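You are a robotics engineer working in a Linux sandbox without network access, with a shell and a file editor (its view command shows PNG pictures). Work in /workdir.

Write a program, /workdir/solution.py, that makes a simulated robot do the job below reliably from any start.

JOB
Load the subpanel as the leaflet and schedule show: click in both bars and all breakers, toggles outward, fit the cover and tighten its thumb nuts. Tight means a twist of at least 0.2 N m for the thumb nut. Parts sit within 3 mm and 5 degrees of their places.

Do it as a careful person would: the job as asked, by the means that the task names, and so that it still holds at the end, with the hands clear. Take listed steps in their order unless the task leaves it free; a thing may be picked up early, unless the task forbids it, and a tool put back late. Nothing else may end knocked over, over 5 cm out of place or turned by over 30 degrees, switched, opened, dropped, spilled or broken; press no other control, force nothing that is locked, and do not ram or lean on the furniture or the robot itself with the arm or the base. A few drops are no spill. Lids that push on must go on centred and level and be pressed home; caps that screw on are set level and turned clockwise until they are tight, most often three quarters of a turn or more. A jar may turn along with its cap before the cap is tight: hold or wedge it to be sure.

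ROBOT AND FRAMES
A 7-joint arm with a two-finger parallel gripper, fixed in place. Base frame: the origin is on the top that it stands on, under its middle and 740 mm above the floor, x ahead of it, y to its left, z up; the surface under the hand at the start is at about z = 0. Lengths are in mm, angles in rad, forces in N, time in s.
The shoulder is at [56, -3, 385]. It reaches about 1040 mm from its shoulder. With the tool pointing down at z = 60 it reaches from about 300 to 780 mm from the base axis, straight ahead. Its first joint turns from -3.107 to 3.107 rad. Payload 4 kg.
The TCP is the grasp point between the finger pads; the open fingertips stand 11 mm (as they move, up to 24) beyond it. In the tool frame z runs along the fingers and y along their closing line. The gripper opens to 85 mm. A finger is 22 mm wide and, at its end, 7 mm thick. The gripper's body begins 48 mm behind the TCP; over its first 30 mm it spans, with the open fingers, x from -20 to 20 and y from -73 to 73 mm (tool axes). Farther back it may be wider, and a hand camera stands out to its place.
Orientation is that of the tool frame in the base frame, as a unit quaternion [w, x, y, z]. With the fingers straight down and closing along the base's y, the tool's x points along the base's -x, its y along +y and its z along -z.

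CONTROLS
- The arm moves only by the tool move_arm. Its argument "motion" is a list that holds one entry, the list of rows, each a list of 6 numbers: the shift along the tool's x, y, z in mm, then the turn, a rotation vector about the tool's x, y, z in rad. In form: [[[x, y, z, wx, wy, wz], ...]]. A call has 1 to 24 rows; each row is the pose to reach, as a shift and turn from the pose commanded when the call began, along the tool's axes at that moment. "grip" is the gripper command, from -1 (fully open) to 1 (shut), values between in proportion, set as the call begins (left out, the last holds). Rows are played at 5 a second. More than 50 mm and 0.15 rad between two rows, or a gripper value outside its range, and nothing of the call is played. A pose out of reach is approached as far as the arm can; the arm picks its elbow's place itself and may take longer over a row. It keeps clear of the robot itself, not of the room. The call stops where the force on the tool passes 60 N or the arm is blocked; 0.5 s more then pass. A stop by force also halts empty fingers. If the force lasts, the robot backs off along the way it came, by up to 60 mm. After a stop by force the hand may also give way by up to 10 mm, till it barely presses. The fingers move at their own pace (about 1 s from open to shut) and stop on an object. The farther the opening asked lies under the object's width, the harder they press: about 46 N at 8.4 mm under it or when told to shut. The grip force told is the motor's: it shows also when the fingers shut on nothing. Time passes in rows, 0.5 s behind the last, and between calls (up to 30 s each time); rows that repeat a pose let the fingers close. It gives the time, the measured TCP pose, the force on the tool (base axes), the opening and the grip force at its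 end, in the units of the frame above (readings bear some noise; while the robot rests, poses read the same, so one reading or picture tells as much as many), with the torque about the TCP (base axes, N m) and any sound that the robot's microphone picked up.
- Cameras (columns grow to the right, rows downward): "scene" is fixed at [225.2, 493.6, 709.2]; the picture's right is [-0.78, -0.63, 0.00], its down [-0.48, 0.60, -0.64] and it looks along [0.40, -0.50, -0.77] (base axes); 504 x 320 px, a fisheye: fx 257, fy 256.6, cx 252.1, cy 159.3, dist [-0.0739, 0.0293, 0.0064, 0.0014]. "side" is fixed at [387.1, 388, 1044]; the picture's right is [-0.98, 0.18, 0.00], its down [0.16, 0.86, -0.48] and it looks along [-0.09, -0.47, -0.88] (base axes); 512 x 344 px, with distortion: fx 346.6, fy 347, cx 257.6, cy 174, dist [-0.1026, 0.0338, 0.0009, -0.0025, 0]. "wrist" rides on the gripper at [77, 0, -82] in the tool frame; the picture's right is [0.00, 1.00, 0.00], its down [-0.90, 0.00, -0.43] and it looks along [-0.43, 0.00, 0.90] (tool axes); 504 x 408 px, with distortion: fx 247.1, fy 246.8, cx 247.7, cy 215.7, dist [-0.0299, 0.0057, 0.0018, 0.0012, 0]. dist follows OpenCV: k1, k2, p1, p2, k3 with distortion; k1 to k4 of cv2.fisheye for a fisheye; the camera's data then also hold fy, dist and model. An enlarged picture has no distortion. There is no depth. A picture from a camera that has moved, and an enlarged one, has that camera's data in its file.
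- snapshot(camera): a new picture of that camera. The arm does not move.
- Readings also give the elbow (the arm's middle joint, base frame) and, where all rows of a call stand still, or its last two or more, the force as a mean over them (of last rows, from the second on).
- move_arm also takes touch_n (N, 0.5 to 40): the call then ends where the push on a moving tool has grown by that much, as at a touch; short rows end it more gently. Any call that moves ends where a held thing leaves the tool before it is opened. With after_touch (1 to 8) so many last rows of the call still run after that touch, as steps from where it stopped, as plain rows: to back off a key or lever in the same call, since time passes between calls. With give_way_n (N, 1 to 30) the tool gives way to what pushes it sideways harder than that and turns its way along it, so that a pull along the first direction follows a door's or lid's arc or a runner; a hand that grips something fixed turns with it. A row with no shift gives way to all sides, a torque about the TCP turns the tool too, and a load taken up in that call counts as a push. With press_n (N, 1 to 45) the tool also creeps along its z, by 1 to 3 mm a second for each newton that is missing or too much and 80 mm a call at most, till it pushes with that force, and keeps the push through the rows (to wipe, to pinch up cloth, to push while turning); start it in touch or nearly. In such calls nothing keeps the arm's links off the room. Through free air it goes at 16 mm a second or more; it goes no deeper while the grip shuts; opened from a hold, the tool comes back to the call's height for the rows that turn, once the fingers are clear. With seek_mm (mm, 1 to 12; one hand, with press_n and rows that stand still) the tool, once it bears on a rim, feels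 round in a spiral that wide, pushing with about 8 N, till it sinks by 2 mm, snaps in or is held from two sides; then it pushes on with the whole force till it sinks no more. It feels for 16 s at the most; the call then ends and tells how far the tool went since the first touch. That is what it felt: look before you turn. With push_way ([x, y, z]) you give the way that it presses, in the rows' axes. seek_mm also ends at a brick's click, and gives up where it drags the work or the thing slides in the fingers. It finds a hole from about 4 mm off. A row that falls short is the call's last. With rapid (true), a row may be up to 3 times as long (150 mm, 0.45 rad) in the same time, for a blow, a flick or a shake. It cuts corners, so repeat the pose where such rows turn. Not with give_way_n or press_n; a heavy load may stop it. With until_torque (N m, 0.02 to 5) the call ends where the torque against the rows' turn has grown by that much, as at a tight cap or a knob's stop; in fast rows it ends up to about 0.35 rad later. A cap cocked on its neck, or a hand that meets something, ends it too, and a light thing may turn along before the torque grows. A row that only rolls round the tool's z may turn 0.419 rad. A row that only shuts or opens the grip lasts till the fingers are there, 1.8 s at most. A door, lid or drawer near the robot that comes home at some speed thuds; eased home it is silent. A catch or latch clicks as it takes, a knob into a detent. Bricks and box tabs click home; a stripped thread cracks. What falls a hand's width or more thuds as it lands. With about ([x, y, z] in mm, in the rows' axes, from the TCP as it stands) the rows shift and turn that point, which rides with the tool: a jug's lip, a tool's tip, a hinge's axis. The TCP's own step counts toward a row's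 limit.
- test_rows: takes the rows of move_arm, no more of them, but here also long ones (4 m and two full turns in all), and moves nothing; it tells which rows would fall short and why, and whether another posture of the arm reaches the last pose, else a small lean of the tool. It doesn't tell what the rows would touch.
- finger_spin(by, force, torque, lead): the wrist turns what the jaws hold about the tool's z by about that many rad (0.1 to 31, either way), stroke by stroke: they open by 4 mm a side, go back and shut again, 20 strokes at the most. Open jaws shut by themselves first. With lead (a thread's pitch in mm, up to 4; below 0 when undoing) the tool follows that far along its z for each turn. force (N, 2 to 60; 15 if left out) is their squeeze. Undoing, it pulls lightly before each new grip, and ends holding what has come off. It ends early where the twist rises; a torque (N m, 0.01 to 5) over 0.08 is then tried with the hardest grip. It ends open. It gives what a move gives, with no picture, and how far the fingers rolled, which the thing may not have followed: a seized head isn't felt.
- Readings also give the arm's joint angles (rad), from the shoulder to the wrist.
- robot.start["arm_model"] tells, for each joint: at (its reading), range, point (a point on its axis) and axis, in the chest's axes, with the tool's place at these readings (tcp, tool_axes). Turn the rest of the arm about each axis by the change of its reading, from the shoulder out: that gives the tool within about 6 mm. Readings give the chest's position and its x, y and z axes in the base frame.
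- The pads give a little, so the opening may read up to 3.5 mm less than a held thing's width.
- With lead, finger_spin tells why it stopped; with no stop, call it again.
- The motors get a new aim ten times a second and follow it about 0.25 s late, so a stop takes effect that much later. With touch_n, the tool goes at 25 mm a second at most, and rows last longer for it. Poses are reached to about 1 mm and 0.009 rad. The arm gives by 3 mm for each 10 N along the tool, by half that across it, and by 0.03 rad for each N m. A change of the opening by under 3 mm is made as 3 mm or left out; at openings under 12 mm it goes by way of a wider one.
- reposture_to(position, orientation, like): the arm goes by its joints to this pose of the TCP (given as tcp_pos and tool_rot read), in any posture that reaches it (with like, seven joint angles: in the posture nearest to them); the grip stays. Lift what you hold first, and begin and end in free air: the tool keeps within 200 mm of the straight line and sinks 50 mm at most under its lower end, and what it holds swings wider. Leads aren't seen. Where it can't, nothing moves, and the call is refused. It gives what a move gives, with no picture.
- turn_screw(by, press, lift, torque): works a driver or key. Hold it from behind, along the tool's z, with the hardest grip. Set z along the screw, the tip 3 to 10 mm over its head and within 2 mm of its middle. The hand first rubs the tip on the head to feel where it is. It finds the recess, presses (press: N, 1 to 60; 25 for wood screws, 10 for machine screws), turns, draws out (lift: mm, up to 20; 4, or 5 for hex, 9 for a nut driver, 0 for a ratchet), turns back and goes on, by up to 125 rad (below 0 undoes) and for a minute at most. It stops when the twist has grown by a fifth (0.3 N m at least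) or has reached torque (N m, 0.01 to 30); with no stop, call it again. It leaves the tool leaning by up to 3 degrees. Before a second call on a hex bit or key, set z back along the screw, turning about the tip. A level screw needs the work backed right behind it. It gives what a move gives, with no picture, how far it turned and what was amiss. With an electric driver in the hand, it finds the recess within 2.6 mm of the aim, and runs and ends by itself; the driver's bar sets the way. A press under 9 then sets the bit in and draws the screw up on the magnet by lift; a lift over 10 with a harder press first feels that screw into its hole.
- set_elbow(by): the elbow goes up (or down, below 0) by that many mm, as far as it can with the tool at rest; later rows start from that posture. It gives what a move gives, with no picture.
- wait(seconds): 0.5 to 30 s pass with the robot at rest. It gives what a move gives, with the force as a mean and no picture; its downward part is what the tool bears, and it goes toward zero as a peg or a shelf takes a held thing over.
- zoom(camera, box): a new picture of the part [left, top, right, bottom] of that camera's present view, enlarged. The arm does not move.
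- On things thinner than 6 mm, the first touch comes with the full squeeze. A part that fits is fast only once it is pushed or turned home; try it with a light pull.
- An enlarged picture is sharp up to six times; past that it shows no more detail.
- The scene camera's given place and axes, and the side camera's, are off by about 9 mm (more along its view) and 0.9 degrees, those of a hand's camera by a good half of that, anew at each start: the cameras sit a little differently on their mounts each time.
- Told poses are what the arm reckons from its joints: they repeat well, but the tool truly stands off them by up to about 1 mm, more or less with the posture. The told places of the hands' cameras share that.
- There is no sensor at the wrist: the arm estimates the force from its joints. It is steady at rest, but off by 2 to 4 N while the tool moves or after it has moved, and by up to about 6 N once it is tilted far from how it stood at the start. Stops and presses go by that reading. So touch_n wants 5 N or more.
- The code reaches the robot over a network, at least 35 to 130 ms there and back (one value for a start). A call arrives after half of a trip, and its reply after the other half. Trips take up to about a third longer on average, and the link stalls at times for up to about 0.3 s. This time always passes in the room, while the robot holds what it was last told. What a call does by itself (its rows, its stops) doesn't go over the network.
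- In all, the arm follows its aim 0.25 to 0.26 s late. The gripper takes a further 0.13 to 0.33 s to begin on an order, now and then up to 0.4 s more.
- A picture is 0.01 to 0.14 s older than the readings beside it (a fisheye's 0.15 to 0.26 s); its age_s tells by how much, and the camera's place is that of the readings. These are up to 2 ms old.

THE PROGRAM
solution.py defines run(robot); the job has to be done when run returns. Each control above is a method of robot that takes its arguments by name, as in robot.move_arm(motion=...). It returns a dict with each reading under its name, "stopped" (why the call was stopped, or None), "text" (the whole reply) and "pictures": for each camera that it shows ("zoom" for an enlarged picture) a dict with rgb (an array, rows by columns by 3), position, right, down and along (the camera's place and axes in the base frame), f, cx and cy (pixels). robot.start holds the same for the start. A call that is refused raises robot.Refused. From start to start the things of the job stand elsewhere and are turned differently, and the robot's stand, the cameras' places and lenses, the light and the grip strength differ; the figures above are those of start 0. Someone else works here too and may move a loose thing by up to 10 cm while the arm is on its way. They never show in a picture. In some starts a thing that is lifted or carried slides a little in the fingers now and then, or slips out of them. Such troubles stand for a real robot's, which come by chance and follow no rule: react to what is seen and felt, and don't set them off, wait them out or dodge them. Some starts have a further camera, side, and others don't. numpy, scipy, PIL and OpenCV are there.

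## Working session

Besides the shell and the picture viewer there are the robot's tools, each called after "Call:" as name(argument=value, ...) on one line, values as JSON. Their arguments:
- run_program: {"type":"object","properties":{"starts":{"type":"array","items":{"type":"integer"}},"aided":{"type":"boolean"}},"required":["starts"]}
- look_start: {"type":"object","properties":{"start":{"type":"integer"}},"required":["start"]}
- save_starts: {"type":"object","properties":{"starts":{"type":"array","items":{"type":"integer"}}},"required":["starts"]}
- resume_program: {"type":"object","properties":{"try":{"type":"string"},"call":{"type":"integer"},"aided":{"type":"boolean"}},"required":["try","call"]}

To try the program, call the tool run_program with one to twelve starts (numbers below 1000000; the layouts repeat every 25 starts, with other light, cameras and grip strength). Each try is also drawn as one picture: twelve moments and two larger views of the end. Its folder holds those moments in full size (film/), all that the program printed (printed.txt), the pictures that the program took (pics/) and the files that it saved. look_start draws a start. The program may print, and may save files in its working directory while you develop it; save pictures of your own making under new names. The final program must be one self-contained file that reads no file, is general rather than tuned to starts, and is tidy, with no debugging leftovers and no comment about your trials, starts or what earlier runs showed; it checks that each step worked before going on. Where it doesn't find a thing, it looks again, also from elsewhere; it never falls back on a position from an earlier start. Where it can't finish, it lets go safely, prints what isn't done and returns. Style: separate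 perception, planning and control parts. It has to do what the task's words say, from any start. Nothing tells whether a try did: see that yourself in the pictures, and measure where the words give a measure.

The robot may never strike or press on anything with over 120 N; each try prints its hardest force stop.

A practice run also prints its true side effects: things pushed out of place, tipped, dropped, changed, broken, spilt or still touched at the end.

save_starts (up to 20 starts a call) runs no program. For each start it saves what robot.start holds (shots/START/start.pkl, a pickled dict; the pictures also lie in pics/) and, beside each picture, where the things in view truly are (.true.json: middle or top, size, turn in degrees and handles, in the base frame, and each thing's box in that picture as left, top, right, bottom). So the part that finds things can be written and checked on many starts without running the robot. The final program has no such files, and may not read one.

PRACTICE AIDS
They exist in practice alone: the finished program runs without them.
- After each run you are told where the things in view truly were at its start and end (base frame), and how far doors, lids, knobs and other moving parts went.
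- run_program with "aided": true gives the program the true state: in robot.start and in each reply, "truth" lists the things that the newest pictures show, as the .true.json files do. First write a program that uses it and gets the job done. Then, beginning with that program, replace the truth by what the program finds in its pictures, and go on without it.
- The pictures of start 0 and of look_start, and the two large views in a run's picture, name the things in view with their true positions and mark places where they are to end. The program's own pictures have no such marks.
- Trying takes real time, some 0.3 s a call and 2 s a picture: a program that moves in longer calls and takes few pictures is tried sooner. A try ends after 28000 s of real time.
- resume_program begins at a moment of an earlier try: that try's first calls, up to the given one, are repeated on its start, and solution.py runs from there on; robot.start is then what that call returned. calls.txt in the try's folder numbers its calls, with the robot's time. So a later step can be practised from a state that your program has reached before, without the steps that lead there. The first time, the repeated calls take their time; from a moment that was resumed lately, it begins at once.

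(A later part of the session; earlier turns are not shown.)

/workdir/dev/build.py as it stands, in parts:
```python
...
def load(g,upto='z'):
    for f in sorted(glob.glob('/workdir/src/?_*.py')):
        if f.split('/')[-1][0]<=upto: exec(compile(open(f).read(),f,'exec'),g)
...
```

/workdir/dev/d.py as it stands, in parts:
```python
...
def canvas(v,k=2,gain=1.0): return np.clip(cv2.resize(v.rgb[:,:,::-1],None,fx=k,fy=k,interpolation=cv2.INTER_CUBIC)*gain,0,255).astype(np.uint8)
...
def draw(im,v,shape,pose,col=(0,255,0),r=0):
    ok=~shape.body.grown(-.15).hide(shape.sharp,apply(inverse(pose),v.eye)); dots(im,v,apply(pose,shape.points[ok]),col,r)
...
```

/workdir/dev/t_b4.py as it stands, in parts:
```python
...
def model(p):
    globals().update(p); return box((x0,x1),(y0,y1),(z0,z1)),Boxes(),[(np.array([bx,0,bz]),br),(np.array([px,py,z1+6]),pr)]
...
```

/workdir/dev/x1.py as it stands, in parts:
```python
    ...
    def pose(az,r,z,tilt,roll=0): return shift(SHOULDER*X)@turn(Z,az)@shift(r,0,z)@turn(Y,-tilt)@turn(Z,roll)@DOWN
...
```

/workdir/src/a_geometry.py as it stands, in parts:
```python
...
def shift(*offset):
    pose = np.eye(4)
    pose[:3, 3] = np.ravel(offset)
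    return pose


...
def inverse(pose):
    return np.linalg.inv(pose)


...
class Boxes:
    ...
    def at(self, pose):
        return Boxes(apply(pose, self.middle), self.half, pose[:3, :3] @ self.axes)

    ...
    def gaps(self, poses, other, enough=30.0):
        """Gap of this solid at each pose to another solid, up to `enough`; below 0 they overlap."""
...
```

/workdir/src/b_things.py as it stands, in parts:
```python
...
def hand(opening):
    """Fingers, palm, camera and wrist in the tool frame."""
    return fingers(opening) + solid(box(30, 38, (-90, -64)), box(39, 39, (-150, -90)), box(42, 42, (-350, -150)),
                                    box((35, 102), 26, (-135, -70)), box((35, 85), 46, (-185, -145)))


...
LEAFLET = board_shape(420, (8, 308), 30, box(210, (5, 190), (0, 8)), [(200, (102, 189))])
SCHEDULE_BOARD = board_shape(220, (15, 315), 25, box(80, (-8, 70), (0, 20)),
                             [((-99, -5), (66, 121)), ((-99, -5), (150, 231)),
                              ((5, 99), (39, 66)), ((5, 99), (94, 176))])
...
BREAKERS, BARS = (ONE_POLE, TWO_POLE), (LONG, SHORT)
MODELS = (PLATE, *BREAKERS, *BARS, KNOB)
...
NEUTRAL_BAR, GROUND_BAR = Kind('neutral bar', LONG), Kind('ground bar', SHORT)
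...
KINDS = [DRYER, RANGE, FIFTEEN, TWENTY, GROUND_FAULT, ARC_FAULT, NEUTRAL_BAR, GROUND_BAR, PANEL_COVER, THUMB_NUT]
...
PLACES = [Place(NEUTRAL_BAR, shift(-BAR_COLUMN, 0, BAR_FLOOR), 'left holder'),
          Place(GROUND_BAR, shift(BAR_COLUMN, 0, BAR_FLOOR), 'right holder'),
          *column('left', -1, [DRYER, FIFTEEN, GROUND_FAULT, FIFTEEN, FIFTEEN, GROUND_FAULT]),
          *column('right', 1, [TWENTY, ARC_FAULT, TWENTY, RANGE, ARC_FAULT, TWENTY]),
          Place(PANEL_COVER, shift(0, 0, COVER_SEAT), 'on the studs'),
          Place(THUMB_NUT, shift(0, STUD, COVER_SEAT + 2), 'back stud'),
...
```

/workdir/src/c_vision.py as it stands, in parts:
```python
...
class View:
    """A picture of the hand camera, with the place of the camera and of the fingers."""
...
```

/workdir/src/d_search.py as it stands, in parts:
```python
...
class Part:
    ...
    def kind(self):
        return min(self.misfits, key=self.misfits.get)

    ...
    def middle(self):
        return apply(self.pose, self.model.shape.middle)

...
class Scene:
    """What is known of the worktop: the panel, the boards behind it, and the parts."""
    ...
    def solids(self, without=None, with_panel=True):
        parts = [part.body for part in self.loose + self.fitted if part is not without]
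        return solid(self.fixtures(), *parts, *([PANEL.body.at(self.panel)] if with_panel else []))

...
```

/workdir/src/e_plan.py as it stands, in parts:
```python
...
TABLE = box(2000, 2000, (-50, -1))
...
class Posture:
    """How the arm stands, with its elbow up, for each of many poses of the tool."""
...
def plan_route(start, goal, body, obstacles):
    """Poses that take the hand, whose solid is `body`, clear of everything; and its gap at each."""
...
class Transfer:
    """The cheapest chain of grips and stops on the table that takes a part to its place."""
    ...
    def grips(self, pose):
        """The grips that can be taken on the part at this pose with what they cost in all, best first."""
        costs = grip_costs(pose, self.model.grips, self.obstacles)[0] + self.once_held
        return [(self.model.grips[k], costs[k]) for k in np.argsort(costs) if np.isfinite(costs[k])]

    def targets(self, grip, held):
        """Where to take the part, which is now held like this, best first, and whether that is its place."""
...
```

```bash
cd /workdir && cat dev/harness.py dev/tail.py dev/cfg.py dev/build.py dev/d.py dev/t_plan.py dev/t_route.py dev/t_fail.py dev/x1.py; ls runs; ls runs/018*
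```

```text
CFG = {}
exec(open('/workdir/dev/cfg.py').read())
_run = run
DEV = dict(calls=0, t=0.0, pic=0, depth=0)
def s6(T): return np.r_[T[:3, 3], np.degrees(rotvec(T))].round(1)
def log(*a): LOG.write(f"{DEV['calls']:4d} {DEV['t']:6.0f} " + ' '.join(str(x) for x in a) + '\n')
class Spy:
    def __init__(s, robot): s._r = robot; s.start = robot.start; s.Refused = robot.Refused
    def __getattr__(s, name):
        f = getattr(s._r, name)
        def call(**kw):
            try: r = f(**kw)
            except s.Refused as e: log('REFUSED', name, e); raise
            DEV['calls'] += 1; DEV['t'] = r.get('time', DEV['t'])
            if 'truth' in r: DEV['truth'] = r['truth']
            if 'tcp_pos' in r and name not in ('snapshot', 'zoom'):
                extra = [l[:170] for l in r['text'].split('\n') if not l.startswith(('time', 'tcp_pos', 'tool_rot', 'ft_force', 'torque', 'opening', 'finger_force', 'joint', 'elbow', 'chest', 'mean f'))]
                extra = [l.replace("the force on the tool changed by as much as was asked; the commanded pose now lies on the row's line, as far along as the tool got", 'touch') for l in extra]
                o = {k: (np.round(v, 2) if k != 'push_way' else '') for k, v in kw.items() if k != 'motion'}
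                log('   .', name if name != 'move_arm' else len(kw['motion'][0]), *[f'{k}={v}' for k, v in o.items()], 'p', np.array(r['tcp_pos']), 'F', np.array(r['ft_force']), 'Tz', r['torque'][2], 'op', r['opening'], 'q', np.array(r['joint angles']).round(1), 'el', round(r['elbow'][2]), *extra)
            return r
        return call
def pack(p): return dict(model=MODELS.index(p.model), pose=p.pose, score=p.score, misfits={KINDS.index(k): v for k, v in p.misfits.items()}, grain=p.grain, screws=p.screws)
def unpack(d): return Part(MODELS[d['model']], d['pose'], d['score'], {KINDS[k]: v for k, v in d['misfits'].items()}, d['grain'], d['screws'])
def dump_scene(sc):
    return sc and dict(table=sc.table, panel=sc.panel, boards={(0 if k is LEAFLET else 1): v for k, v in sc.boards.items()}, loose=[pack(p) for p in sc.loose], fitted=[pack(p) for p in sc.fitted])
def load_scene(d):
    sc = Scene(d['table']); sc.panel = d['panel']; sc.boards = {(LEAFLET, SCHEDULE_BOARD)[k]: v for k, v in d['boards'].items()}
    sc.loose = [unpack(p) for p in d['loose']]; sc.fitted = [unpack(p) for p in d['fitted']]; return sc
def desc(p, sc=None):
    if p is None: return 'None'
    up = 'xyz'[abs(p.pose[2, :3]).argmax()]; up = ('+' if p.pose[2, 'xyz'.index(up)] > 0 else '-') + up
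    m = sorted(p.misfits.values())
    return f"<{p.kind.name[:9]} {p.middle.round().astype(int)} {up} s={p.score:.2f} g={p.grain:.1f}" + (f" mis={m[0]:.2f}/{m[1]:.2f}" if len(m) > 1 else f" scr={p.screws:.1f}" if p.model in BARS else '') + '>'
def wrap(cls, name, before=None, after=None):
    f = getattr(cls, name)
    def g(self, *a, **k):
        if before: log(name, before(self, *a, **k))
        t = time.process_time(); r = f(self, *a, **k)
        if after: log(name, '->', after(self, r, *a, **k), f'cpu={time.process_time() - t:.1f}')
        return r
    setattr(cls, name, g)
def install_spies():
    global fit
    view0 = Arm.view
    def view(self, picture):
        v = view0(self, picture); n = DEV['calls']; v.n = n
        d = {k: x for k, x in picture.items() if k != 'rgb'}; job = DEV.get('job')
        d.update(jpg=cv2.imencode('.jpg', picture['rgb'][:, :, ::-1], [cv2.IMWRITE_JPEG_QUALITY, 96, cv2.IMWRITE_JPEG_SAMPLING_FACTOR, cv2.IMWRITE_JPEG_SAMPLING_FACTOR_444])[1], told=v.told, opening=self.opening, mount=self.mount, truth=DEV.get('truth'),
                 held=self.held and (self.held.pose, self.held.width), scene=job and dump_scene(job.scene), part=job and job.part and pack(job.part), step=DEV.get('step'))
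        pickle.dump(d, open(f'v{n:04d}.pkl', 'wb')); log('   pic', 'zoom' if 'dist' not in picture else 'wide'); return v
    Arm.view = view
    fit0 = fit
    def fit(shape, pose, views, ways, reach, blockers=Boxes()):
        r = fit0(shape, pose, views, ways, reach, blockers); who = sys._getframe(1).f_code.co_name
        if who not in ('judge', 'calibrate', 'find_boards', '<listcomp>', '<genexpr>'): log('   fit', who, f's={r.score:.2f} seen={r.seen:.2f}', s6(inverse(pose) @ r.pose))
        return r
    def save(self, place):
        k = PLACES.index(place); DEV['step'] = k
        pickle.dump(dict(scene=dump_scene(self.scene), mount=self.arm.mount, offs=self.arm.camera_offsets, lens=self.arm.lens_picture, calls=DEV['calls']), open(f'state{k:02d}.pkl', 'wb'))
        if k >= CFG.get('stop', 99): raise Missing('dev stop')
        return f'===== {k} {place.kind.name} {place.where}'
    wrap(Job, 'fill', save)
    wrap(Scout, 'survey', None, lambda s, r: f'{len(s.scene.boards)} boards\n' + '\n'.join(desc(p) for p in s.scene.loose))
    wrap(Scout, 'measure_panel', None, lambda s, r, *a: (r, s6(s.arm.mount), r and s6(s.scene.panel)))
    wrap(Scout, 'inspect', lambda s, p: desc(p), lambda s, r, p: desc(r))
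    wrap(Scout, 'tour', lambda s, *a: '')
    wrap(Scene, 'track', None, lambda s, r, v: 'gone ' + ' '.join(desc(p) for p in r))
    wrap(Scene, 'search', None, lambda s, r, *a, **k: len(s.loose))
    tilt = lambda T: round(np.degrees(np.arccos(-T[2, 2])))
    wrap(Job, 'pick_up', lambda s, p, *a: desc(p), lambda s, r, *a: f'w={r.width:.0f} tilt={tilt(s.arm.tool)}')
    wrap(Job, 'carry', None, lambda s, r, *a: f'place={r[1]} tilt={tilt(s.arm.tool)}')
    for n in ('set_down', 'install', 'recover'): wrap(Job, n, lambda s, *a: '')
    wrap(Job, 'let_go', lambda s, *a, **k: f'snapped={s.arm.snapped}')
    err0 = Setback.__init__
    def err(self, *a):
        if a and a[0] != 'no clear route': log('SETBACK', *a)
        else: log('   noroute')
        err0(self, *a)
    Setback.__init__ = err
def run(robot):
    global LOG
    globals()['print'] = lambda *a: (log('PRINT', *a), sys.stdout.write(' '.join(map(str, a))[:CFG.get('cut', 150)] + '\n'))
    LOG = open('log.txt', 'w', buffering=1); install_spies(); t0 = time.time()
    init0 = Job.__init__
    def init(self, arm): init0(self, arm); DEV['job'] = self; arm.lens_picture = robot.start['pictures']['wrist']
    Job.__init__ = init
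    if 'resume' in CFG:
        folder, k = CFG['resume']; st = pickle.load(open(f'/workdir/runs/{folder}/state{k:02d}.pkl', 'rb')); DEV['calls'] = st['calls']
        robot.start['pictures'] = {'wrist': st['lens']}
        def survey(self): self.scene = load_scene(st['scene']); self.arm.mount = st['mount']; self.arm.camera_offsets = st['offs']
        Scout.survey = survey
        fill0 = Job.fill; Job.fill = lambda self, place: fill0(self, place) if PLACES.index(place) >= k else None
    if 'skip' in CFG:
        fill1 = Job.fill; Job.fill = lambda self, place: fill1(self, place) if PLACES.index(place) not in CFG['skip'] else None
    try: _run(Spy(robot))
    except Exception: log(traceback.format_exc()); print('CRASH', traceback.format_exc()[-500:])
    print(f"step {DEV.get('step')} t={DEV['t']:.0f} real={time.time() - t0:.0f}")
# ---------------- development harness ----------------
import sys, time, pickle, os, traceback, glob
np.set_printoptions(precision=2, suppress=True, linewidth=220)
exec(open('/workdir/dev/harness.py').read())
CFG=dict(stop=4)
import glob,sys
def source(upto='z'):
    return ''.join(open(f).read() for f in sorted(glob.glob('/workdir/src/?_*.py')) if f.split('/')[-1][0]<=upto)
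def load(g,upto='z'):
    for f in sorted(glob.glob('/workdir/src/?_*.py')):
        if f.split('/')[-1][0]<=upto: exec(compile(open(f).read(),f,'exec'),g)
if __name__=='__main__':
    s=source().rstrip()+'\n'
    if len(sys.argv)>1: s+='\n\n'+open(sys.argv[1]).read()
    open('/workdir/solution.py','w').write(s); compile(s,'solution.py','exec'); print(len(s.split('\n')),'lines')
import sys,pickle,glob,json,time; sys.path.insert(0,'/workdir/dev')
import build; build.load(globals())
from layouts import things as truth_things
np.set_printoptions(precision=2,suppress=True,linewidth=200)
STARTS=sorted(int(d.split('/')[-1]) for d in glob.glob('/workdir/data/*'))
def LV(f,mount=np.eye(4)):
    p=pickle.load(open(f if f.endswith('.pkl') else f+'.pkl','rb')); T=np.eye(4); T[:3,:3]=p['rot'];T[:3,3]=p['tcp']
    v=View(p,frame(p['position'],np.array(p['right']),p['along']),p['opening'],mount); v.read=T; return v
def views(s,pat,mount=np.eye(4)): return [LV(f,mount) for f in sorted(glob.glob(f'/workdir/data/{s}/{pat}.pkl'))]
def true_pose(s,name):
    t=[t for t in truth_things(s) if t['name']==name][0]; return shift(*t['centre'][:2],0)@turn(Z,t['yaw'])
def canvas(v,k=2,gain=1.0): return np.clip(cv2.resize(v.rgb[:,:,::-1],None,fx=k,fy=k,interpolation=cv2.INTER_CUBIC)*gain,0,255).astype(np.uint8)
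def dots(im,v,P,col=(0,255,0),r=0):
    k=im.shape[1]/v.size[0]
    for u,w in np.round((v.project(P)+.5)*k-.5).astype(int):
        if 0<=u<im.shape[1] and 0<=w<im.shape[0]: im[max(w-r,0):w+r+1,max(u-r,0):u+r+1]=col
def draw(im,v,shape,pose,col=(0,255,0),r=0):
    ok=~shape.body.grown(-.15).hide(shape.sharp,apply(inverse(pose),v.eye)); dots(im,v,apply(pose,shape.points[ok]),col,r)
def wire(im,v,B,col=(0,255,255)):
    C=B.corners().reshape(-1,8,3)
    for c in C:
        for i in range(8):
            for b in (1,2,4):
                if not i&b: dots(im,v,np.linspace(c[i],c[i|b],int(np.linalg.norm(c[i]-c[i|b])*2)+2),col)
def mosaic(ims,nc,out='/workdir/tmp/m.png'):
    h=max(i.shape[0] for i in ims);w=max(i.shape[1] for i in ims); ims=[cv2.copyMakeBorder(i,0,h-i.shape[0],0,w-i.shape[1],0) for i in ims]
    while len(ims)%nc: ims.append(ims[0]*0)
    cv2.imwrite(out,np.vstack([np.hstack(ims[i:i+nc]) for i in range(0,len(ims),nc)]))
def show6(T): return np.r_[T[:3,3],np.degrees(rotvec(T))]
from d import *
from t_scene import NAMES
B=pickle.load(open('tmp/big.pkl','rb'))
def truth_scene(s,flip=0):
    sc=Scene(None); sc.panel=true_pose(s,'subpanel'); sc.boards={LEAFLET:B[s]['leaf'] if s in B else sc.panel@shift(0,215,0),SCHEDULE_BOARD:sc.panel@shift(-375,272,0)}
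    for t in truth_things(s):
        if t['name'] not in NAMES: continue
        k=NAMES[t['name']]; m=k.model; r=m.rests[0 if t['tilt']<45 else 1 if m in BARS else 1+flip]
        yaw=t['yaw']+(180*flip if m in BARS else 0)
        sc.loose.append(Part(m,shift(*t['centre'][:2],0)@turn(Z,yaw)@r,1,{k:0}))
    return sc
def chain(tr,pose):
    out=[]
    for i in range(5):
        g=tr.grips(pose)
        if not g: return out+['FAIL'],pose
        g,c=g[0]; p,last=tr.targets(g,g)[0]; t=lambda T:int(round(np.degrees(np.arccos(-(T@g.pose)[2,2]))))
        out.append(f"{g.width:.0f}:{t(pose)}>{t(p)}"); pose=p
        if last: return out,pose
if __name__=='__main__':
  for s in (list(map(int,sys.argv[1:])) or range(25)):
    sc=truth_scene(s); out=[]; t0=time.time()
    for pl in PLACES:
        if pl.kind is THUMB_NUT: sc.loose.append(Part(KNOB,sc.panel@shift(400,180,0),1,{THUMB_NUT:0}))
        c=[p for p in sc.loose if p.kind is pl.kind]
        if not c: out.append('-'); continue
        p=min(c,key=lambda p:grip_costs(p.pose,p.model.grips,sc.solids(p)).min()); tr=Transfer(sc,p,pl); ch,pose=chain(tr,p.pose); out.append(','.join(map(str,ch)))
        sc.loose.remove(p); p.pose=tr.goals[0]; sc.fitted.append(p)
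    print(s,round(time.time()-t0),' '.join(out))
from t_plan import *
for s in range(0,25,2):
    sc=truth_scene(s); tool=looking_down(np.array([510,0,500.]),X); out=[]; 
    for p in sc.loose:
        t0=time.time()
        try:
            goal=plan_lookout(p.body.corners(),FROM_ABOVE,260,tool,85,sc.solids(),sc.solids(p)); r=plan_route(tool,goal,hand(85),sc.solids()); tool=goal; a=len(r)
            c=grip_costs(p.pose,p.model.grips,sc.solids(p))[0]; g=p.model.grips[c.argmin()]
            if np.isinf(c.min()): out.append('nogrip'); continue
            goal=p.pose@g.pose@shift(-35*Z); r=plan_route(tool,goal,hand(g.opening()),sc.solids()); tool=goal; out.append(f'{a}{len(r)}:{time.time()-t0:.1f}')
        except Setback as e: out.append(str(e))
    print(s,*out)
from t_plan import *
def plot(sc,part,tag):
    im=np.full((400,400,3),255,np.uint8); c=apply(inverse(sc.panel),part.middle)
    for B,col in((sc.solids(part),(0,0,0)),(part.body,(0,0,255))):
        for C in B.at(inverse(sc.panel)).corners().reshape(-1,8,3):
            P=((C[:,:2]-c[:2])*[1,-1]+200).astype(np.int32); cv2.polylines(im,[cv2.convexHull(P)],True,col,1)
    b=(apply(inverse(sc.panel),SHOULDER)[:2]-c[:2])*[1,-1]; cv2.arrowedLine(im,(200,200),tuple((200+unit(b)*150).astype(int)),(0,200,0),1); cv2.putText(im,f'{tag} r={np.linalg.norm(b):.0f} z={c[2]:.0f}',(4,16),0,.6,(255,0,0),2); im[-1]=0; im[:,-1]=0
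    return im
ims=[]
for s in (list(map(int,sys.argv[1:])) or range(25)):
    sc=truth_scene(s)
    for pl in PLACES[:-2]:
        c=[p for p in sc.loose if p.kind is pl.kind]
        if not c: print(s,'none',pl.kind.name); continue
        k=[grip_costs(p.pose,p.model.grips,sc.solids(p)).min() for p in c]; p=c[int(np.argmin(k))]
        if np.isinf(min(k)): ims.append(plot(sc,p,f'{s} {pl.kind.name[:7]}'))
        sc.loose.remove(p); p.pose=sc.panel@pl.pose; sc.fitted.append(p)
print(len(ims)); mosaic(ims,5)
import sys
np.set_printoptions(precision=2, suppress=True, linewidth=220)
def run(robot):
    sys.stdout=open('log.txt','w',buffering=1)
    arm=Arm(robot); rd=arm.read
    def read(r): rd(r); arm.r=r
    arm.read=read
    def show(tag): print(tag,arm.r['time'],arm.joints,Posture(arm.tool).joints[0],'el',np.round(arm.r['elbow']-Posture(arm.tool).elbow[0]),'err',np.round(difference(arm.aim,arm.tool),1),[l for l in arm.r['text'].split('\n')[11:]])
    arm.slide(shift(max(0, 395 - arm.tool[2, 3]) * Z) @ arm.tool @ twist(arm.joints[6] / 3 * Z), 45); show('start')
    def pose(az,r,z,tilt,roll=0): return shift(SHOULDER*X)@turn(Z,az)@shift(r,0,z)@turn(Y,-tilt)@turn(Z,roll)@DOWN
    def go(T): arm.follow(plan_route(arm.tool,T,hand(85),STAND))
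    for T in [pose(90,480,400,12),pose(57,480,400,12),pose(24,480,400,12),pose(-100,480,400,12),pose(60,450,200,0),pose(-60,450,200,0,120),pose(20,260,200,0,-120),pose(70,500,200,40,60)]:
        go(T); show('go  ')
        try: read(robot.set_elbow(by=300)); show('elb ')
        except robot.Refused as e: print(e)
    go(pose(-60,450,200,0)); show('go')
    read(robot.reposture_to(position=arm.r['tcp_pos'],orientation=arm.r['tool_rot'],like=Posture(arm.tool).joints[0].tolist())); show('rep')
003_start8
004_start8
005_start8
006_start8
007_start8
008_start8
009_start8
010_start8
011_start8
012_start8
013_start8
014_start0
014_start13
014_start4
015_start1
015_start11
015_start15
015_start18
015_start2
015_start20
015_start22
015_start3
015_start5
015_start6
015_start7
015_start8
016_start0
016_start1
016_start2
016_start8
017_start1
017_start8
018_start8
019_start8
calls.txt
film
film.png
log.txt
pics
printed.txt
solution.py
state00.pkl
v0000.pkl
v0003.pkl
v0005.pkl
v0007.pkl
v0009.pkl
v0011.pkl
v0013.pkl
v0015.pkl
v0018.pkl
v0020.pkl
v0022.pkl
v0024.pkl
v0027.pkl
v0029.pkl
v0031.pkl
v0033.pkl
v0035.pkl
v0039.pkl
v0041.pkl
v0042.pkl
v0044.pkl
v0047.pkl
```

```bash
cd /workdir && cat runs/019_start8/log.txt | cut -c1-220; cat runs/018_start8/log.txt | grep -v "pic \|noroute" | cut -c1-220 | tail -62
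```

```text
start 1.9 [ 0.42  0.47 -0.25  1.29  0.12  1.39  1.68] [ 0.58  0.45  0.    1.3  -0.    1.39  1.77] el [ 20. -28.  -2.] err [0.6 0.2] ['chest axes: [[1.0, 0.0, 0.0], [0.0, 1.0, 0.0], [0.0, 0.0, 1.0]]']
go   5.5 [ 1.36  0.29 -0.27  1.57  0.1   1.09 -0.09] [ 1.57  0.27  0.    1.58  0.    1.08 -0.  ] el [30.  1. -1.] err [0.3 0.1] ['chest axes: [[1.0, 0.0, 0.0], [0.0, 1.0, 0.0], [0.0, 0.0, 1.0]]']
elb  6.3 [ 1.36  0.29 -0.27  1.57  0.1   1.09 -0.09] [ 1.57  0.27  0.    1.58  0.    1.08 -0.  ] el [30.  1. -2.] err [0.3 0.1] ['chest axes: [[1.0, 0.0, 0.0], [0.0, 1.0, 0.0], [0.0, 0.0, 1.0]]']
go   9.1 [ 0.94  0.28 -0.07  1.58  0.02  1.08 -0.01] [ 1.    0.27  0.    1.58 -0.    1.08  0.01] el [10. -6.  0.] err [1.1 0.3] ['chest axes: [[1.0, 0.0, 0.0], [0.0, 1.0, 0.0], [0.0, 0.0, 1.0]]']
elb  10.0 [ 0.94  0.28 -0.07  1.58  0.02  1.08 -0.01] [ 1.    0.27  0.    1.58 -0.    1.08  0.  ] el [10. -6.  0.] err [0.9 0.2] ['chest axes: [[1.0, 0.0, 0.0], [0.0, 1.0, 0.0], [0.0, 0.0, 1.0]]']
go   12.1 [ 0.57  0.27  0.21  1.59 -0.07  1.08  0.07] [ 0.42  0.27  0.    1.58 -0.    1.08 -0.  ] el [-5. 11. -0.] err [0.8 0.1] ['chest axes: [[1.0, -0.0001, 0.0], [0.0001, 1.0, 0.0], [0.0, 0.0, 1.0]]']
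elb  12.9 [ 0.58  0.27  0.21  1.59 -0.07  1.08  0.06] [ 0.42  0.27  0.    1.58  0.    1.08 -0.  ] el [-5. 11. -0.] err [1.2 0.1] ['chest axes: [[1.0, 0.0, 0.0], [0.0, 1.0, 0.0], [0.0, 0.0, 1.0]]']
go   19.1 [-1.03  0.38  1.02  1.6  -0.4   1.15  0.37] [-1.74  0.27  0.    1.58  0.    1.08 -0.  ] el [ 95. -30. -16.] err [0.4 0.1] ['chest axes: [[1.0, 0.0, 0.0], [0.0, 1.0, 0.0], [0.0, 0.0, 1.0]]']
elb  21.3 [-1.5   0.27  0.33  1.59 -0.11  1.09  0.1 ] [-1.74  0.27  0.    1.58  0.    1.08 -0.  ] el [22. -5. -1.] err [0.4 0.1] ['chest axes: [[1.0, 0.0, 0.0], [0.0, 1.0, 0.0], [0.0, 0.0, 1.0]]']
go   28.4 [ 0.67  0.67 -0.57  1.77  0.47  0.84 -0.42] [ 1.05  0.58  0.    1.79  0.01  0.77 -0.01] el [ 90. -46. -18.] err [0.4 0.2] ['chest axes: [[1.0, 0.0, 0.0], [0.0, 1.0, 0.0], [0.0, 0.0, 1.0]]']
elb  30.0 [ 0.91  0.59 -0.2   1.78  0.16  0.78 -0.14] [ 1.04  0.58  0.    1.79  0.    0.77 -0.  ] el [ 33. -18.  -2.] err [1.3 0.2] ['chest axes: [[1.0, 0.0, 0.0], [0.0, 1.0, 0.0], [0.0, 0.0, 1.0]]']
go   34.8 [-1.22  0.6  -0.25  1.79  0.19  0.78  1.92] [-1.05  0.58  0.    1.79 -0.01  0.76  2.1 ] el [-39. -23.  -3.] err [1.  0.3] ['chest axes: [[1.0, 0.0, 0.0], [0.0, 1.0, 0.0], [0.0, 0.0, 1.0]]']
elb  35.6 [-1.21  0.6  -0.24  1.79  0.2   0.78  1.92] [-1.05  0.58  0.    1.79 -0.    0.77  2.09] el [-39. -24.  -3.] err [0.7 0.2] ['chest axes: [[1.0, 0.0, 0.0], [0.0, 1.0, 0.0], [0.0, 0.0, 1.0]]']
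go   41.5 [ 0.77  0.3   0.53  2.4  -0.32  0.5  -1.73] [ 0.34  0.28  0.    2.39 -0.01  0.48 -2.08] el [-14.  45.  -3.] err [0.3 0.2] ['chest axes: [[1.0, 0.0, 0.0], [0.0, 1.0, 0.0], [0.0, 0.0, 1.0]]']
elb  42.3 [ 0.77  0.3   0.53  2.4  -0.32  0.5  -1.73] [ 0.34  0.28  0.    2.39 -0.01  0.48 -2.08] el [-14.  45.  -3.] err [0.2 0.2] ['chest axes: [[1.0, 0.0, 0.0], [0.0, 1.0, 0.0], [0.0, 0.0, 1.0]]']
go   49.6 [ 1.6   0.6   0.52  2.35  0.52 -0.53  0.45] [ 1.22  0.56  0.    2.33 -0.   -0.45  1.05] el [-78.  30. -11.] err [0.9 0.1] ['chest axes: [[1.0, 0.0, 0.0], [0.0, 1.0, 0.0], [0.0, 0.0, 1.0]]']
elb  50.8 [ 1.51  0.58  0.39  2.34  0.41 -0.49  0.58] [ 1.22  0.56  0.    2.33 -0.   -0.45  1.05] el [-56.  21.  -5.] err [0.5 0.1] ['chest axes: [[1.0, 0.0, 0.0], [0.0, 1.0, 0.0], [0.0, 0.0, 1.0]]']
go 57.0 [-1.    0.58  0.07  1.79 -0.05  0.77  0.05] [-1.05  0.58  0.    1.79  0.01  0.77 -0.01] el [4. 3. 0.] err [0.5 0.2] ['chest axes: [[1.0, -0.0001, 0.0], [0.0001, 1.0, 0.0], [0.0, 0.0, 1.0]]']
rep 58.7 [-1.03  0.58  0.02  1.79 -0.01  0.77  0.02] [-1.04  0.58  0.    1.79  0.01  0.77 -0.01] el [-2. -1. -0.] err [1.  0.4] []
  47     92    fit pick_up s=0.79 seen=0.54 [ 1.8  1.1  1.5 -0.7  0.   0. ]
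  48     93    . 1 p [475.6 -75.3  64.1] F [ 0.7 -1.3 -1.9] Tz -0.1 op 30.0 q [ 2.1 -1.3  2.   1.9  1.2  1.  -2.1] el 494
  49     95    . 7 touch_n=12 p [475.1 -65.4  30.3] F [ 1.4 -0.7 -0.6] Tz 0.08 op 30.0 q [ 2.1 -1.4  2.   1.9  1.3  0.9 -2.1] el 469
  50     96    . 1 p [475.2 -65.8  30.7] F [ 1.4 -0.9 -0.7] Tz 0.08 op 30.0 q [ 2.1 -1.4  2.   1.9  1.3  0.9 -2.1] el 470
  51     98    . 1 grip=1.0 p [475.4 -65.8  30.7] F [ 2.  -1.1 -0.8] Tz 0.12 op 18.0 q [ 2.1 -1.4  2.   1.9  1.3  0.9 -2.1] el 470
  52     99    . 3 p [475.4 -65.8  50.8] F [ 1.2 -0.7 -0.3] Tz 0.0 op 18.0 q [ 2.1 -1.3  2.   1.9  1.2  1.  -2.1] el 483
  52     99 pick_up -> w=18 tilt=15 cpu=0.1
  52     99 SETBACK the hand cannot get there
  52     99 PRINT neutral bar, left holder: the hand cannot get there; trying again
  52     99 recover 
  52     99 Traceback (most recent call last):
  File "solution.py", line 1593, in fill
    return self.bring(self.find(place.kind), place)
           ~~~~~~~~~~^^^^^^^^^^^^^^^^^^^^^^^^^^^^^^
  File "solution.py", line 1604, in bring
    target, is_place = self.carry(transfer, self.pick_up(part, transfer))
                       ~~~~~~~~~~^^^^^^^^^^^^^^^^^^^^^^^^^^^^^^^^^^^^^^^^
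  File "<string>", line 39, in g
  File "solution.py", line 1652, in carry
    target, is_place = self.first_route(
                       ~~~~~~~~~~~~~~~~^
        transfer.targets(grip, self.arm.held),
        ^^^^^^^^^^^^^^^^^^^^^^^^^^^^^^^^^^^^^^
        lambda option: shift((self.ABOVE[self.part.model] if option[1] else 25) * Z) @ option[0] @ held)
        ^^^^^^^^^^^^^^^^^^^^^^^^^^^^^^^^^^^^^^^^^^^^^^^^^^^^^^^^^^^^^^^^^^^^^^^^^^^^^^^^^^^^^^^^^^^^^^^^
  File "solution.py", line 1619, in first_route
    raise Setback('the hand cannot get there')
<run_path>.Setback: the hand cannot get there

During handling of the above exception, another exception occurred:

Traceback (most recent call last):
  File "<string>", line 96, in run
  File "solution.py", line 1809, in run
    job.fill(todo[0])
    ~~~~~~~~^^^^^^^^^
  File "<string>", line 39, in g
  File "solution.py", line 1598, in fill
    self.recover(setback)
    ~~~~~~~~~~~~^^^^^^^^^
  File "<string>", line 39, in g
  File "solution.py", line 1795, in recover
    transfer = Transfer(self.scene, part, None)
  File "solution.py", line 1268, in __init__
    self.goals = [scene.panel @ place.pose @ turn(Z, yaw) for yaw in part.model.yaws]
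                                ^^^^^^^^^^
AttributeError: 'NoneType' object has no attribute 'pose'

  52     99 PRINT CRASH ~~~~~~~^^^^^^^^^
  File "<string>", line 39, in g
  File "solution.py", line 1598, in fill
    self.recover(setback)
    ~~~~~~~~~~~~^^^^^^^^^
  File "<string>", line 39, in g
  File "solution.py", line 1795, in recover
    transfer = Transfer(self.scene, part, None)
  File "solution.py", line 1268, in __init__
    self.goals = [scene.panel @ place.pose @ turn(Z, yaw) for yaw in part.model.yaws]
                                ^^^^^^^^^^
AttributeError: 'NoneType' object has no attribute 'pose'

  52     99 PRINT step 0 t=99 real=83
```

```bash
cd /workdir && cat >> dev/d.py <<'EOF'
def unpack(d): return d and Part(MODELS[d['model']], d['pose'], d['score'], {KINDS[k]: v for k, v in d['misfits'].items()}, d['grain'], d['screws'])
def load_scene(d):
    if not d: return None
    sc = Scene(d['table']); sc.panel = d['panel']; sc.boards = {(LEAFLET, SCHEDULE_BOARD)[k]: v for k, v in d['boards'].items()}
    sc.loose = [unpack(p) for p in d['loose']]; sc.fitted = [unpack(p) for p in d['fitted']]; return sc
def RD(run): return glob.glob(f'/workdir/runs/{run}*')[0]
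def RV(run,n,mount=None):
    p=pickle.load(open(f'{RD(run)}/v{n:04d}.pkl','rb')); p['rgb']=cv2.imdecode(p['jpg'],1)[:,:,::-1].copy()
    v=View(p,p['told'],p['opening'],p['mount'] if mount is None else mount); v.d=p; v.n=n; v.scene=load_scene(p['scene']); v.part=unpack(p['part']); return v
def RVS(run,a=0,b=9999,mount=None): return [RV(run,n,mount) for n in sorted(int(f[-8:-4]) for f in glob.glob(RD(run)+'/v*.pkl')) if a<=n<=b]
def RS(run,k):
    st=pickle.load(open(f'{RD(run)}/state{k:02d}.pkl','rb')); return load_scene(st['scene']),st
def desc(p):
    if p is None: return 'None'
    up = 'xyz'[abs(p.pose[2, :3]).argmax()]; up = ('+' if p.pose[2, 'xyz'.index(up)] > 0 else '-') + up
    m = sorted(p.misfits.values())
    return f"<{p.kind.name[:9]} {p.middle.round().astype(int)} {up} s={p.score:.2f} g={p.grain:.1f}" + (f" mis={m[0]:.2f}/{m[1]:.2f}" if len(m) > 1 else f" scr={p.screws:.1f}" if p.model in BARS else '') + '>'
def overlay(v,sc,k=2,gain=1.0):
    im=canvas(v,k,gain)
    for p in sc.loose+sc.fitted: draw(im,v,p.model.shape,p.pose,(0,255,0) if p in sc.loose else (255,255,0))
    return im
EOF
tail -75 runs/018_start8/log.txt | head -36 | cut -c1-200
cat > dev/t1.py <<'EOF'
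from d import *
v=RV('018',47); sc=v.scene
for p in sc.loose: print(desc(p))
part=[p for p in sc.loose if p.kind is NEUTRAL_BAR]; part=max(part,key=lambda p:p.score)
t=time.time(); tr=Transfer(sc,part,PLACES[0]); print('cpu',time.time()-t)
g=tr.grips(part.pose); print([(x.width,round(c,2)) for x,c in g[:5]])
grip=g[0][0]; T=tr.targets(grip,grip); print(len(T))
body=hand(18)+part.model.shape.body.at(inverse(grip.pose)); ob=sc.solids(part)
start=shift(20*Z)@part.pose@grip.pose
for p,l in T[:8]:
    goal=shift(25*Z)@p@grip.pose
    try: r=plan_route(start,goal,body,ob); print('ok',len(r))
    except Setback: print('no',Posture(goal).joints,Posture(goal).span,Posture(goal).reachable,body.gaps([start,goal],ob+TABLE))
EOF
python dev/t1.py
```

```text
  44     82 inspect -> <neutral b [469  -4   7] +x s=0.60 g=0.3 scr=1.0> cpu=3.2
  44     82 pick_up <neutral b [469  -4   7] +x s=0.60 g=0.3 scr=1.0>
  45     87    . 1 grip=0.29 p [492.5 -65.8 136.9] F [ 2.3 -0.3  0.5] Tz 0.36 op 30.0 q [ 2.1 -1.6  1.5  1.6  1.1  1.5 -0. ] el 388
  46     92    . 24 p [478.4 -75.6  61.6] F [ 2.3 -0.7  1.1] Tz -0.04 op 30.0 q [ 2.1 -1.3  2.   1.8  1.2  1.  -2. ] el 491
  47     92    pic zoom
  47     92    fit pick_up s=0.79 seen=0.54 [ 1.8  1.1  1.5 -0.7  0.   0. ]
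  48     93    . 1 p [475.6 -75.3  64.1] F [ 0.7 -1.3 -1.9] Tz -0.1 op 30.0 q [ 2.1 -1.3  2.   1.9  1.2  1.  -2.1] el 494
  49     95    . 7 touch_n=12 p [475.1 -65.4  30.3] F [ 1.4 -0.7 -0.6] Tz 0.08 op 30.0 q [ 2.1 -1.4  2.   1.9  1.3  0.9 -2.1] el 469
  50     96    . 1 p [475.2 -65.8  30.7] F [ 1.4 -0.9 -0.7] Tz 0.08 op 30.0 q [ 2.1 -1.4  2.   1.9  1.3  0.9 -2.1] el 470
  51     98    . 1 grip=1.0 p [475.4 -65.8  30.7] F [ 2.  -1.1 -0.8] Tz 0.12 op 18.0 q [ 2.1 -1.4  2.   1.9  1.3  0.9 -2.1] el 470
  52     99    . 3 p [475.4 -65.8  50.8] F [ 1.2 -0.7 -0.3] Tz 0.0 op 18.0 q [ 2.1 -1.3  2.   1.9  1.2  1.  -2.1] el 483
  52     99 pick_up -> w=18 tilt=15 cpu=0.1
  52     99    noroute
  52     99    noroute
  52     99    noroute
  52     99    noroute
  52     99    noroute
  52     99    noroute
  52     99    noroute
  52     99    noroute
  52     99 SETBACK the hand cannot get there
  52     99 PRINT neutral bar, left holder: the hand cannot get there; trying again
  52     99 recover 
  52     99 Traceback (most recent call last):
  File "solution.py", line 1593, in fill
    return self.bring(self.find(place.kind), place)
           ~~~~~~~~~~^^^^^^^^^^^^^^^^^^^^^^^^^^^^^^
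  File "solution.py", line 1604, in bring
    target, is_place = self.carry(transfer, self.pick_up(part, transfer))
                       ~~~~~~~~~~^^^^^^^^^^^^^^^^^^^^^^^^^^^^^^^^^^^^^^^^
  File "<string>", line 39, in g
  File "solution.py", line 1652, in carry
    target, is_place = self.first_route(
                       ~~~~~~~~~~~~~~~~^
        transfer.targets(grip, self.arm.held),
        ^^^^^^^^^^^^^^^^^^^^^^^^^^^^^^^^^^^^^^
<cover [ 254 -233    9] +z s=0.50 g=1.5>
<ground fa [462 300  12] -y s=0.53 g=1.3 mis=0.08/0.45>
<20 A brea [360 284  12] +y s=0.52 g=1.3 mis=0.14/1.27>
<arc fault [ 90 418  12] +y s=0.49 g=1.5 mis=0.12/0.57>
<ground fa [ 97 306  12] -y s=0.42 g=1.4 mis=0.17/0.47>
<arc fault [213 319  12] +y s=0.41 g=1.4 mis=0.13/0.64>
<15 A brea [237 636  12] -y s=0.38 g=2.0 mis=0.23/1.66>
<range bre [491 482  25] +y s=0.37 g=2.1 mis=0.13/1.53>
<15 A brea [281 459  34] +z s=0.37 g=1.5 mis=0.08/1.53>
<20 A brea [349 566  12] +y s=0.36 g=2.1 mis=0.16/1.20>
<dryer bre [368 409  25] -y s=0.36 g=1.4 mis=0.09/1.66>
<15 A brea [197 503  12] -y s=0.33 g=1.6 mis=0.06/1.52>
<ground ba [ 509 -310    7] -x s=0.61 g=1.4 scr=0.0>
<thumb nut [ 680 -219    7] +z s=0.58 g=1.7>
<thumb nut [ 439 -188    7] +z s=0.56 g=1.3>
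<neutral b [469  -4   7] +x s=0.60 g=0.3 scr=1.0>
<neutral b [527   3  70] +y s=0.53 g=0.3 scr=0.0>
cpu 2.9618542194366455
[(18, np.float64(9.91)), (18, np.float64(9.92)), (18, np.float64(9.96)), (18, np.float64(10.11)), (18, np.float64(10.32))]
13
no [[ 1.63  1.25  0.    2.37 -0.06 -1.78 -0.03]] [294.92] [ True] [15.23 26.  ]
no [[ 0.25  1.18  0.    2.17 -1.25 -1.37 -0.2 ]] [356.24] [ True] [15.23 26.  ]
no [[-1.09  1.2   0.    2.26  1.52 -1.31  0.34]] [326.64] [ True] [15.23 26.  ]
no [[-0.24  1.16  0.    1.9  -1.35 -1.29  0.08]] [435.13] [ True] [15.23 26.  ]
no [[ 2.1   1.17  0.    2.1  -1.03 -1.37 -0.11]] [376.14] [ True] [15.23 26.  ]
no [[-0.91  1.26  0.    2.38  0.87 -1.63  0.39]] [290.1] [ True] [15.23 26.  ]
no [[-0.79  1.31  0.    1.22 -0.76  1.76  2.71]] [606.51] [ True] [15.23 26.  ]
no [[ 1.12  1.17  0.    2.15  0.94 -1.41  0.15]] [362.61] [ True] [15.23 26.  ]
```

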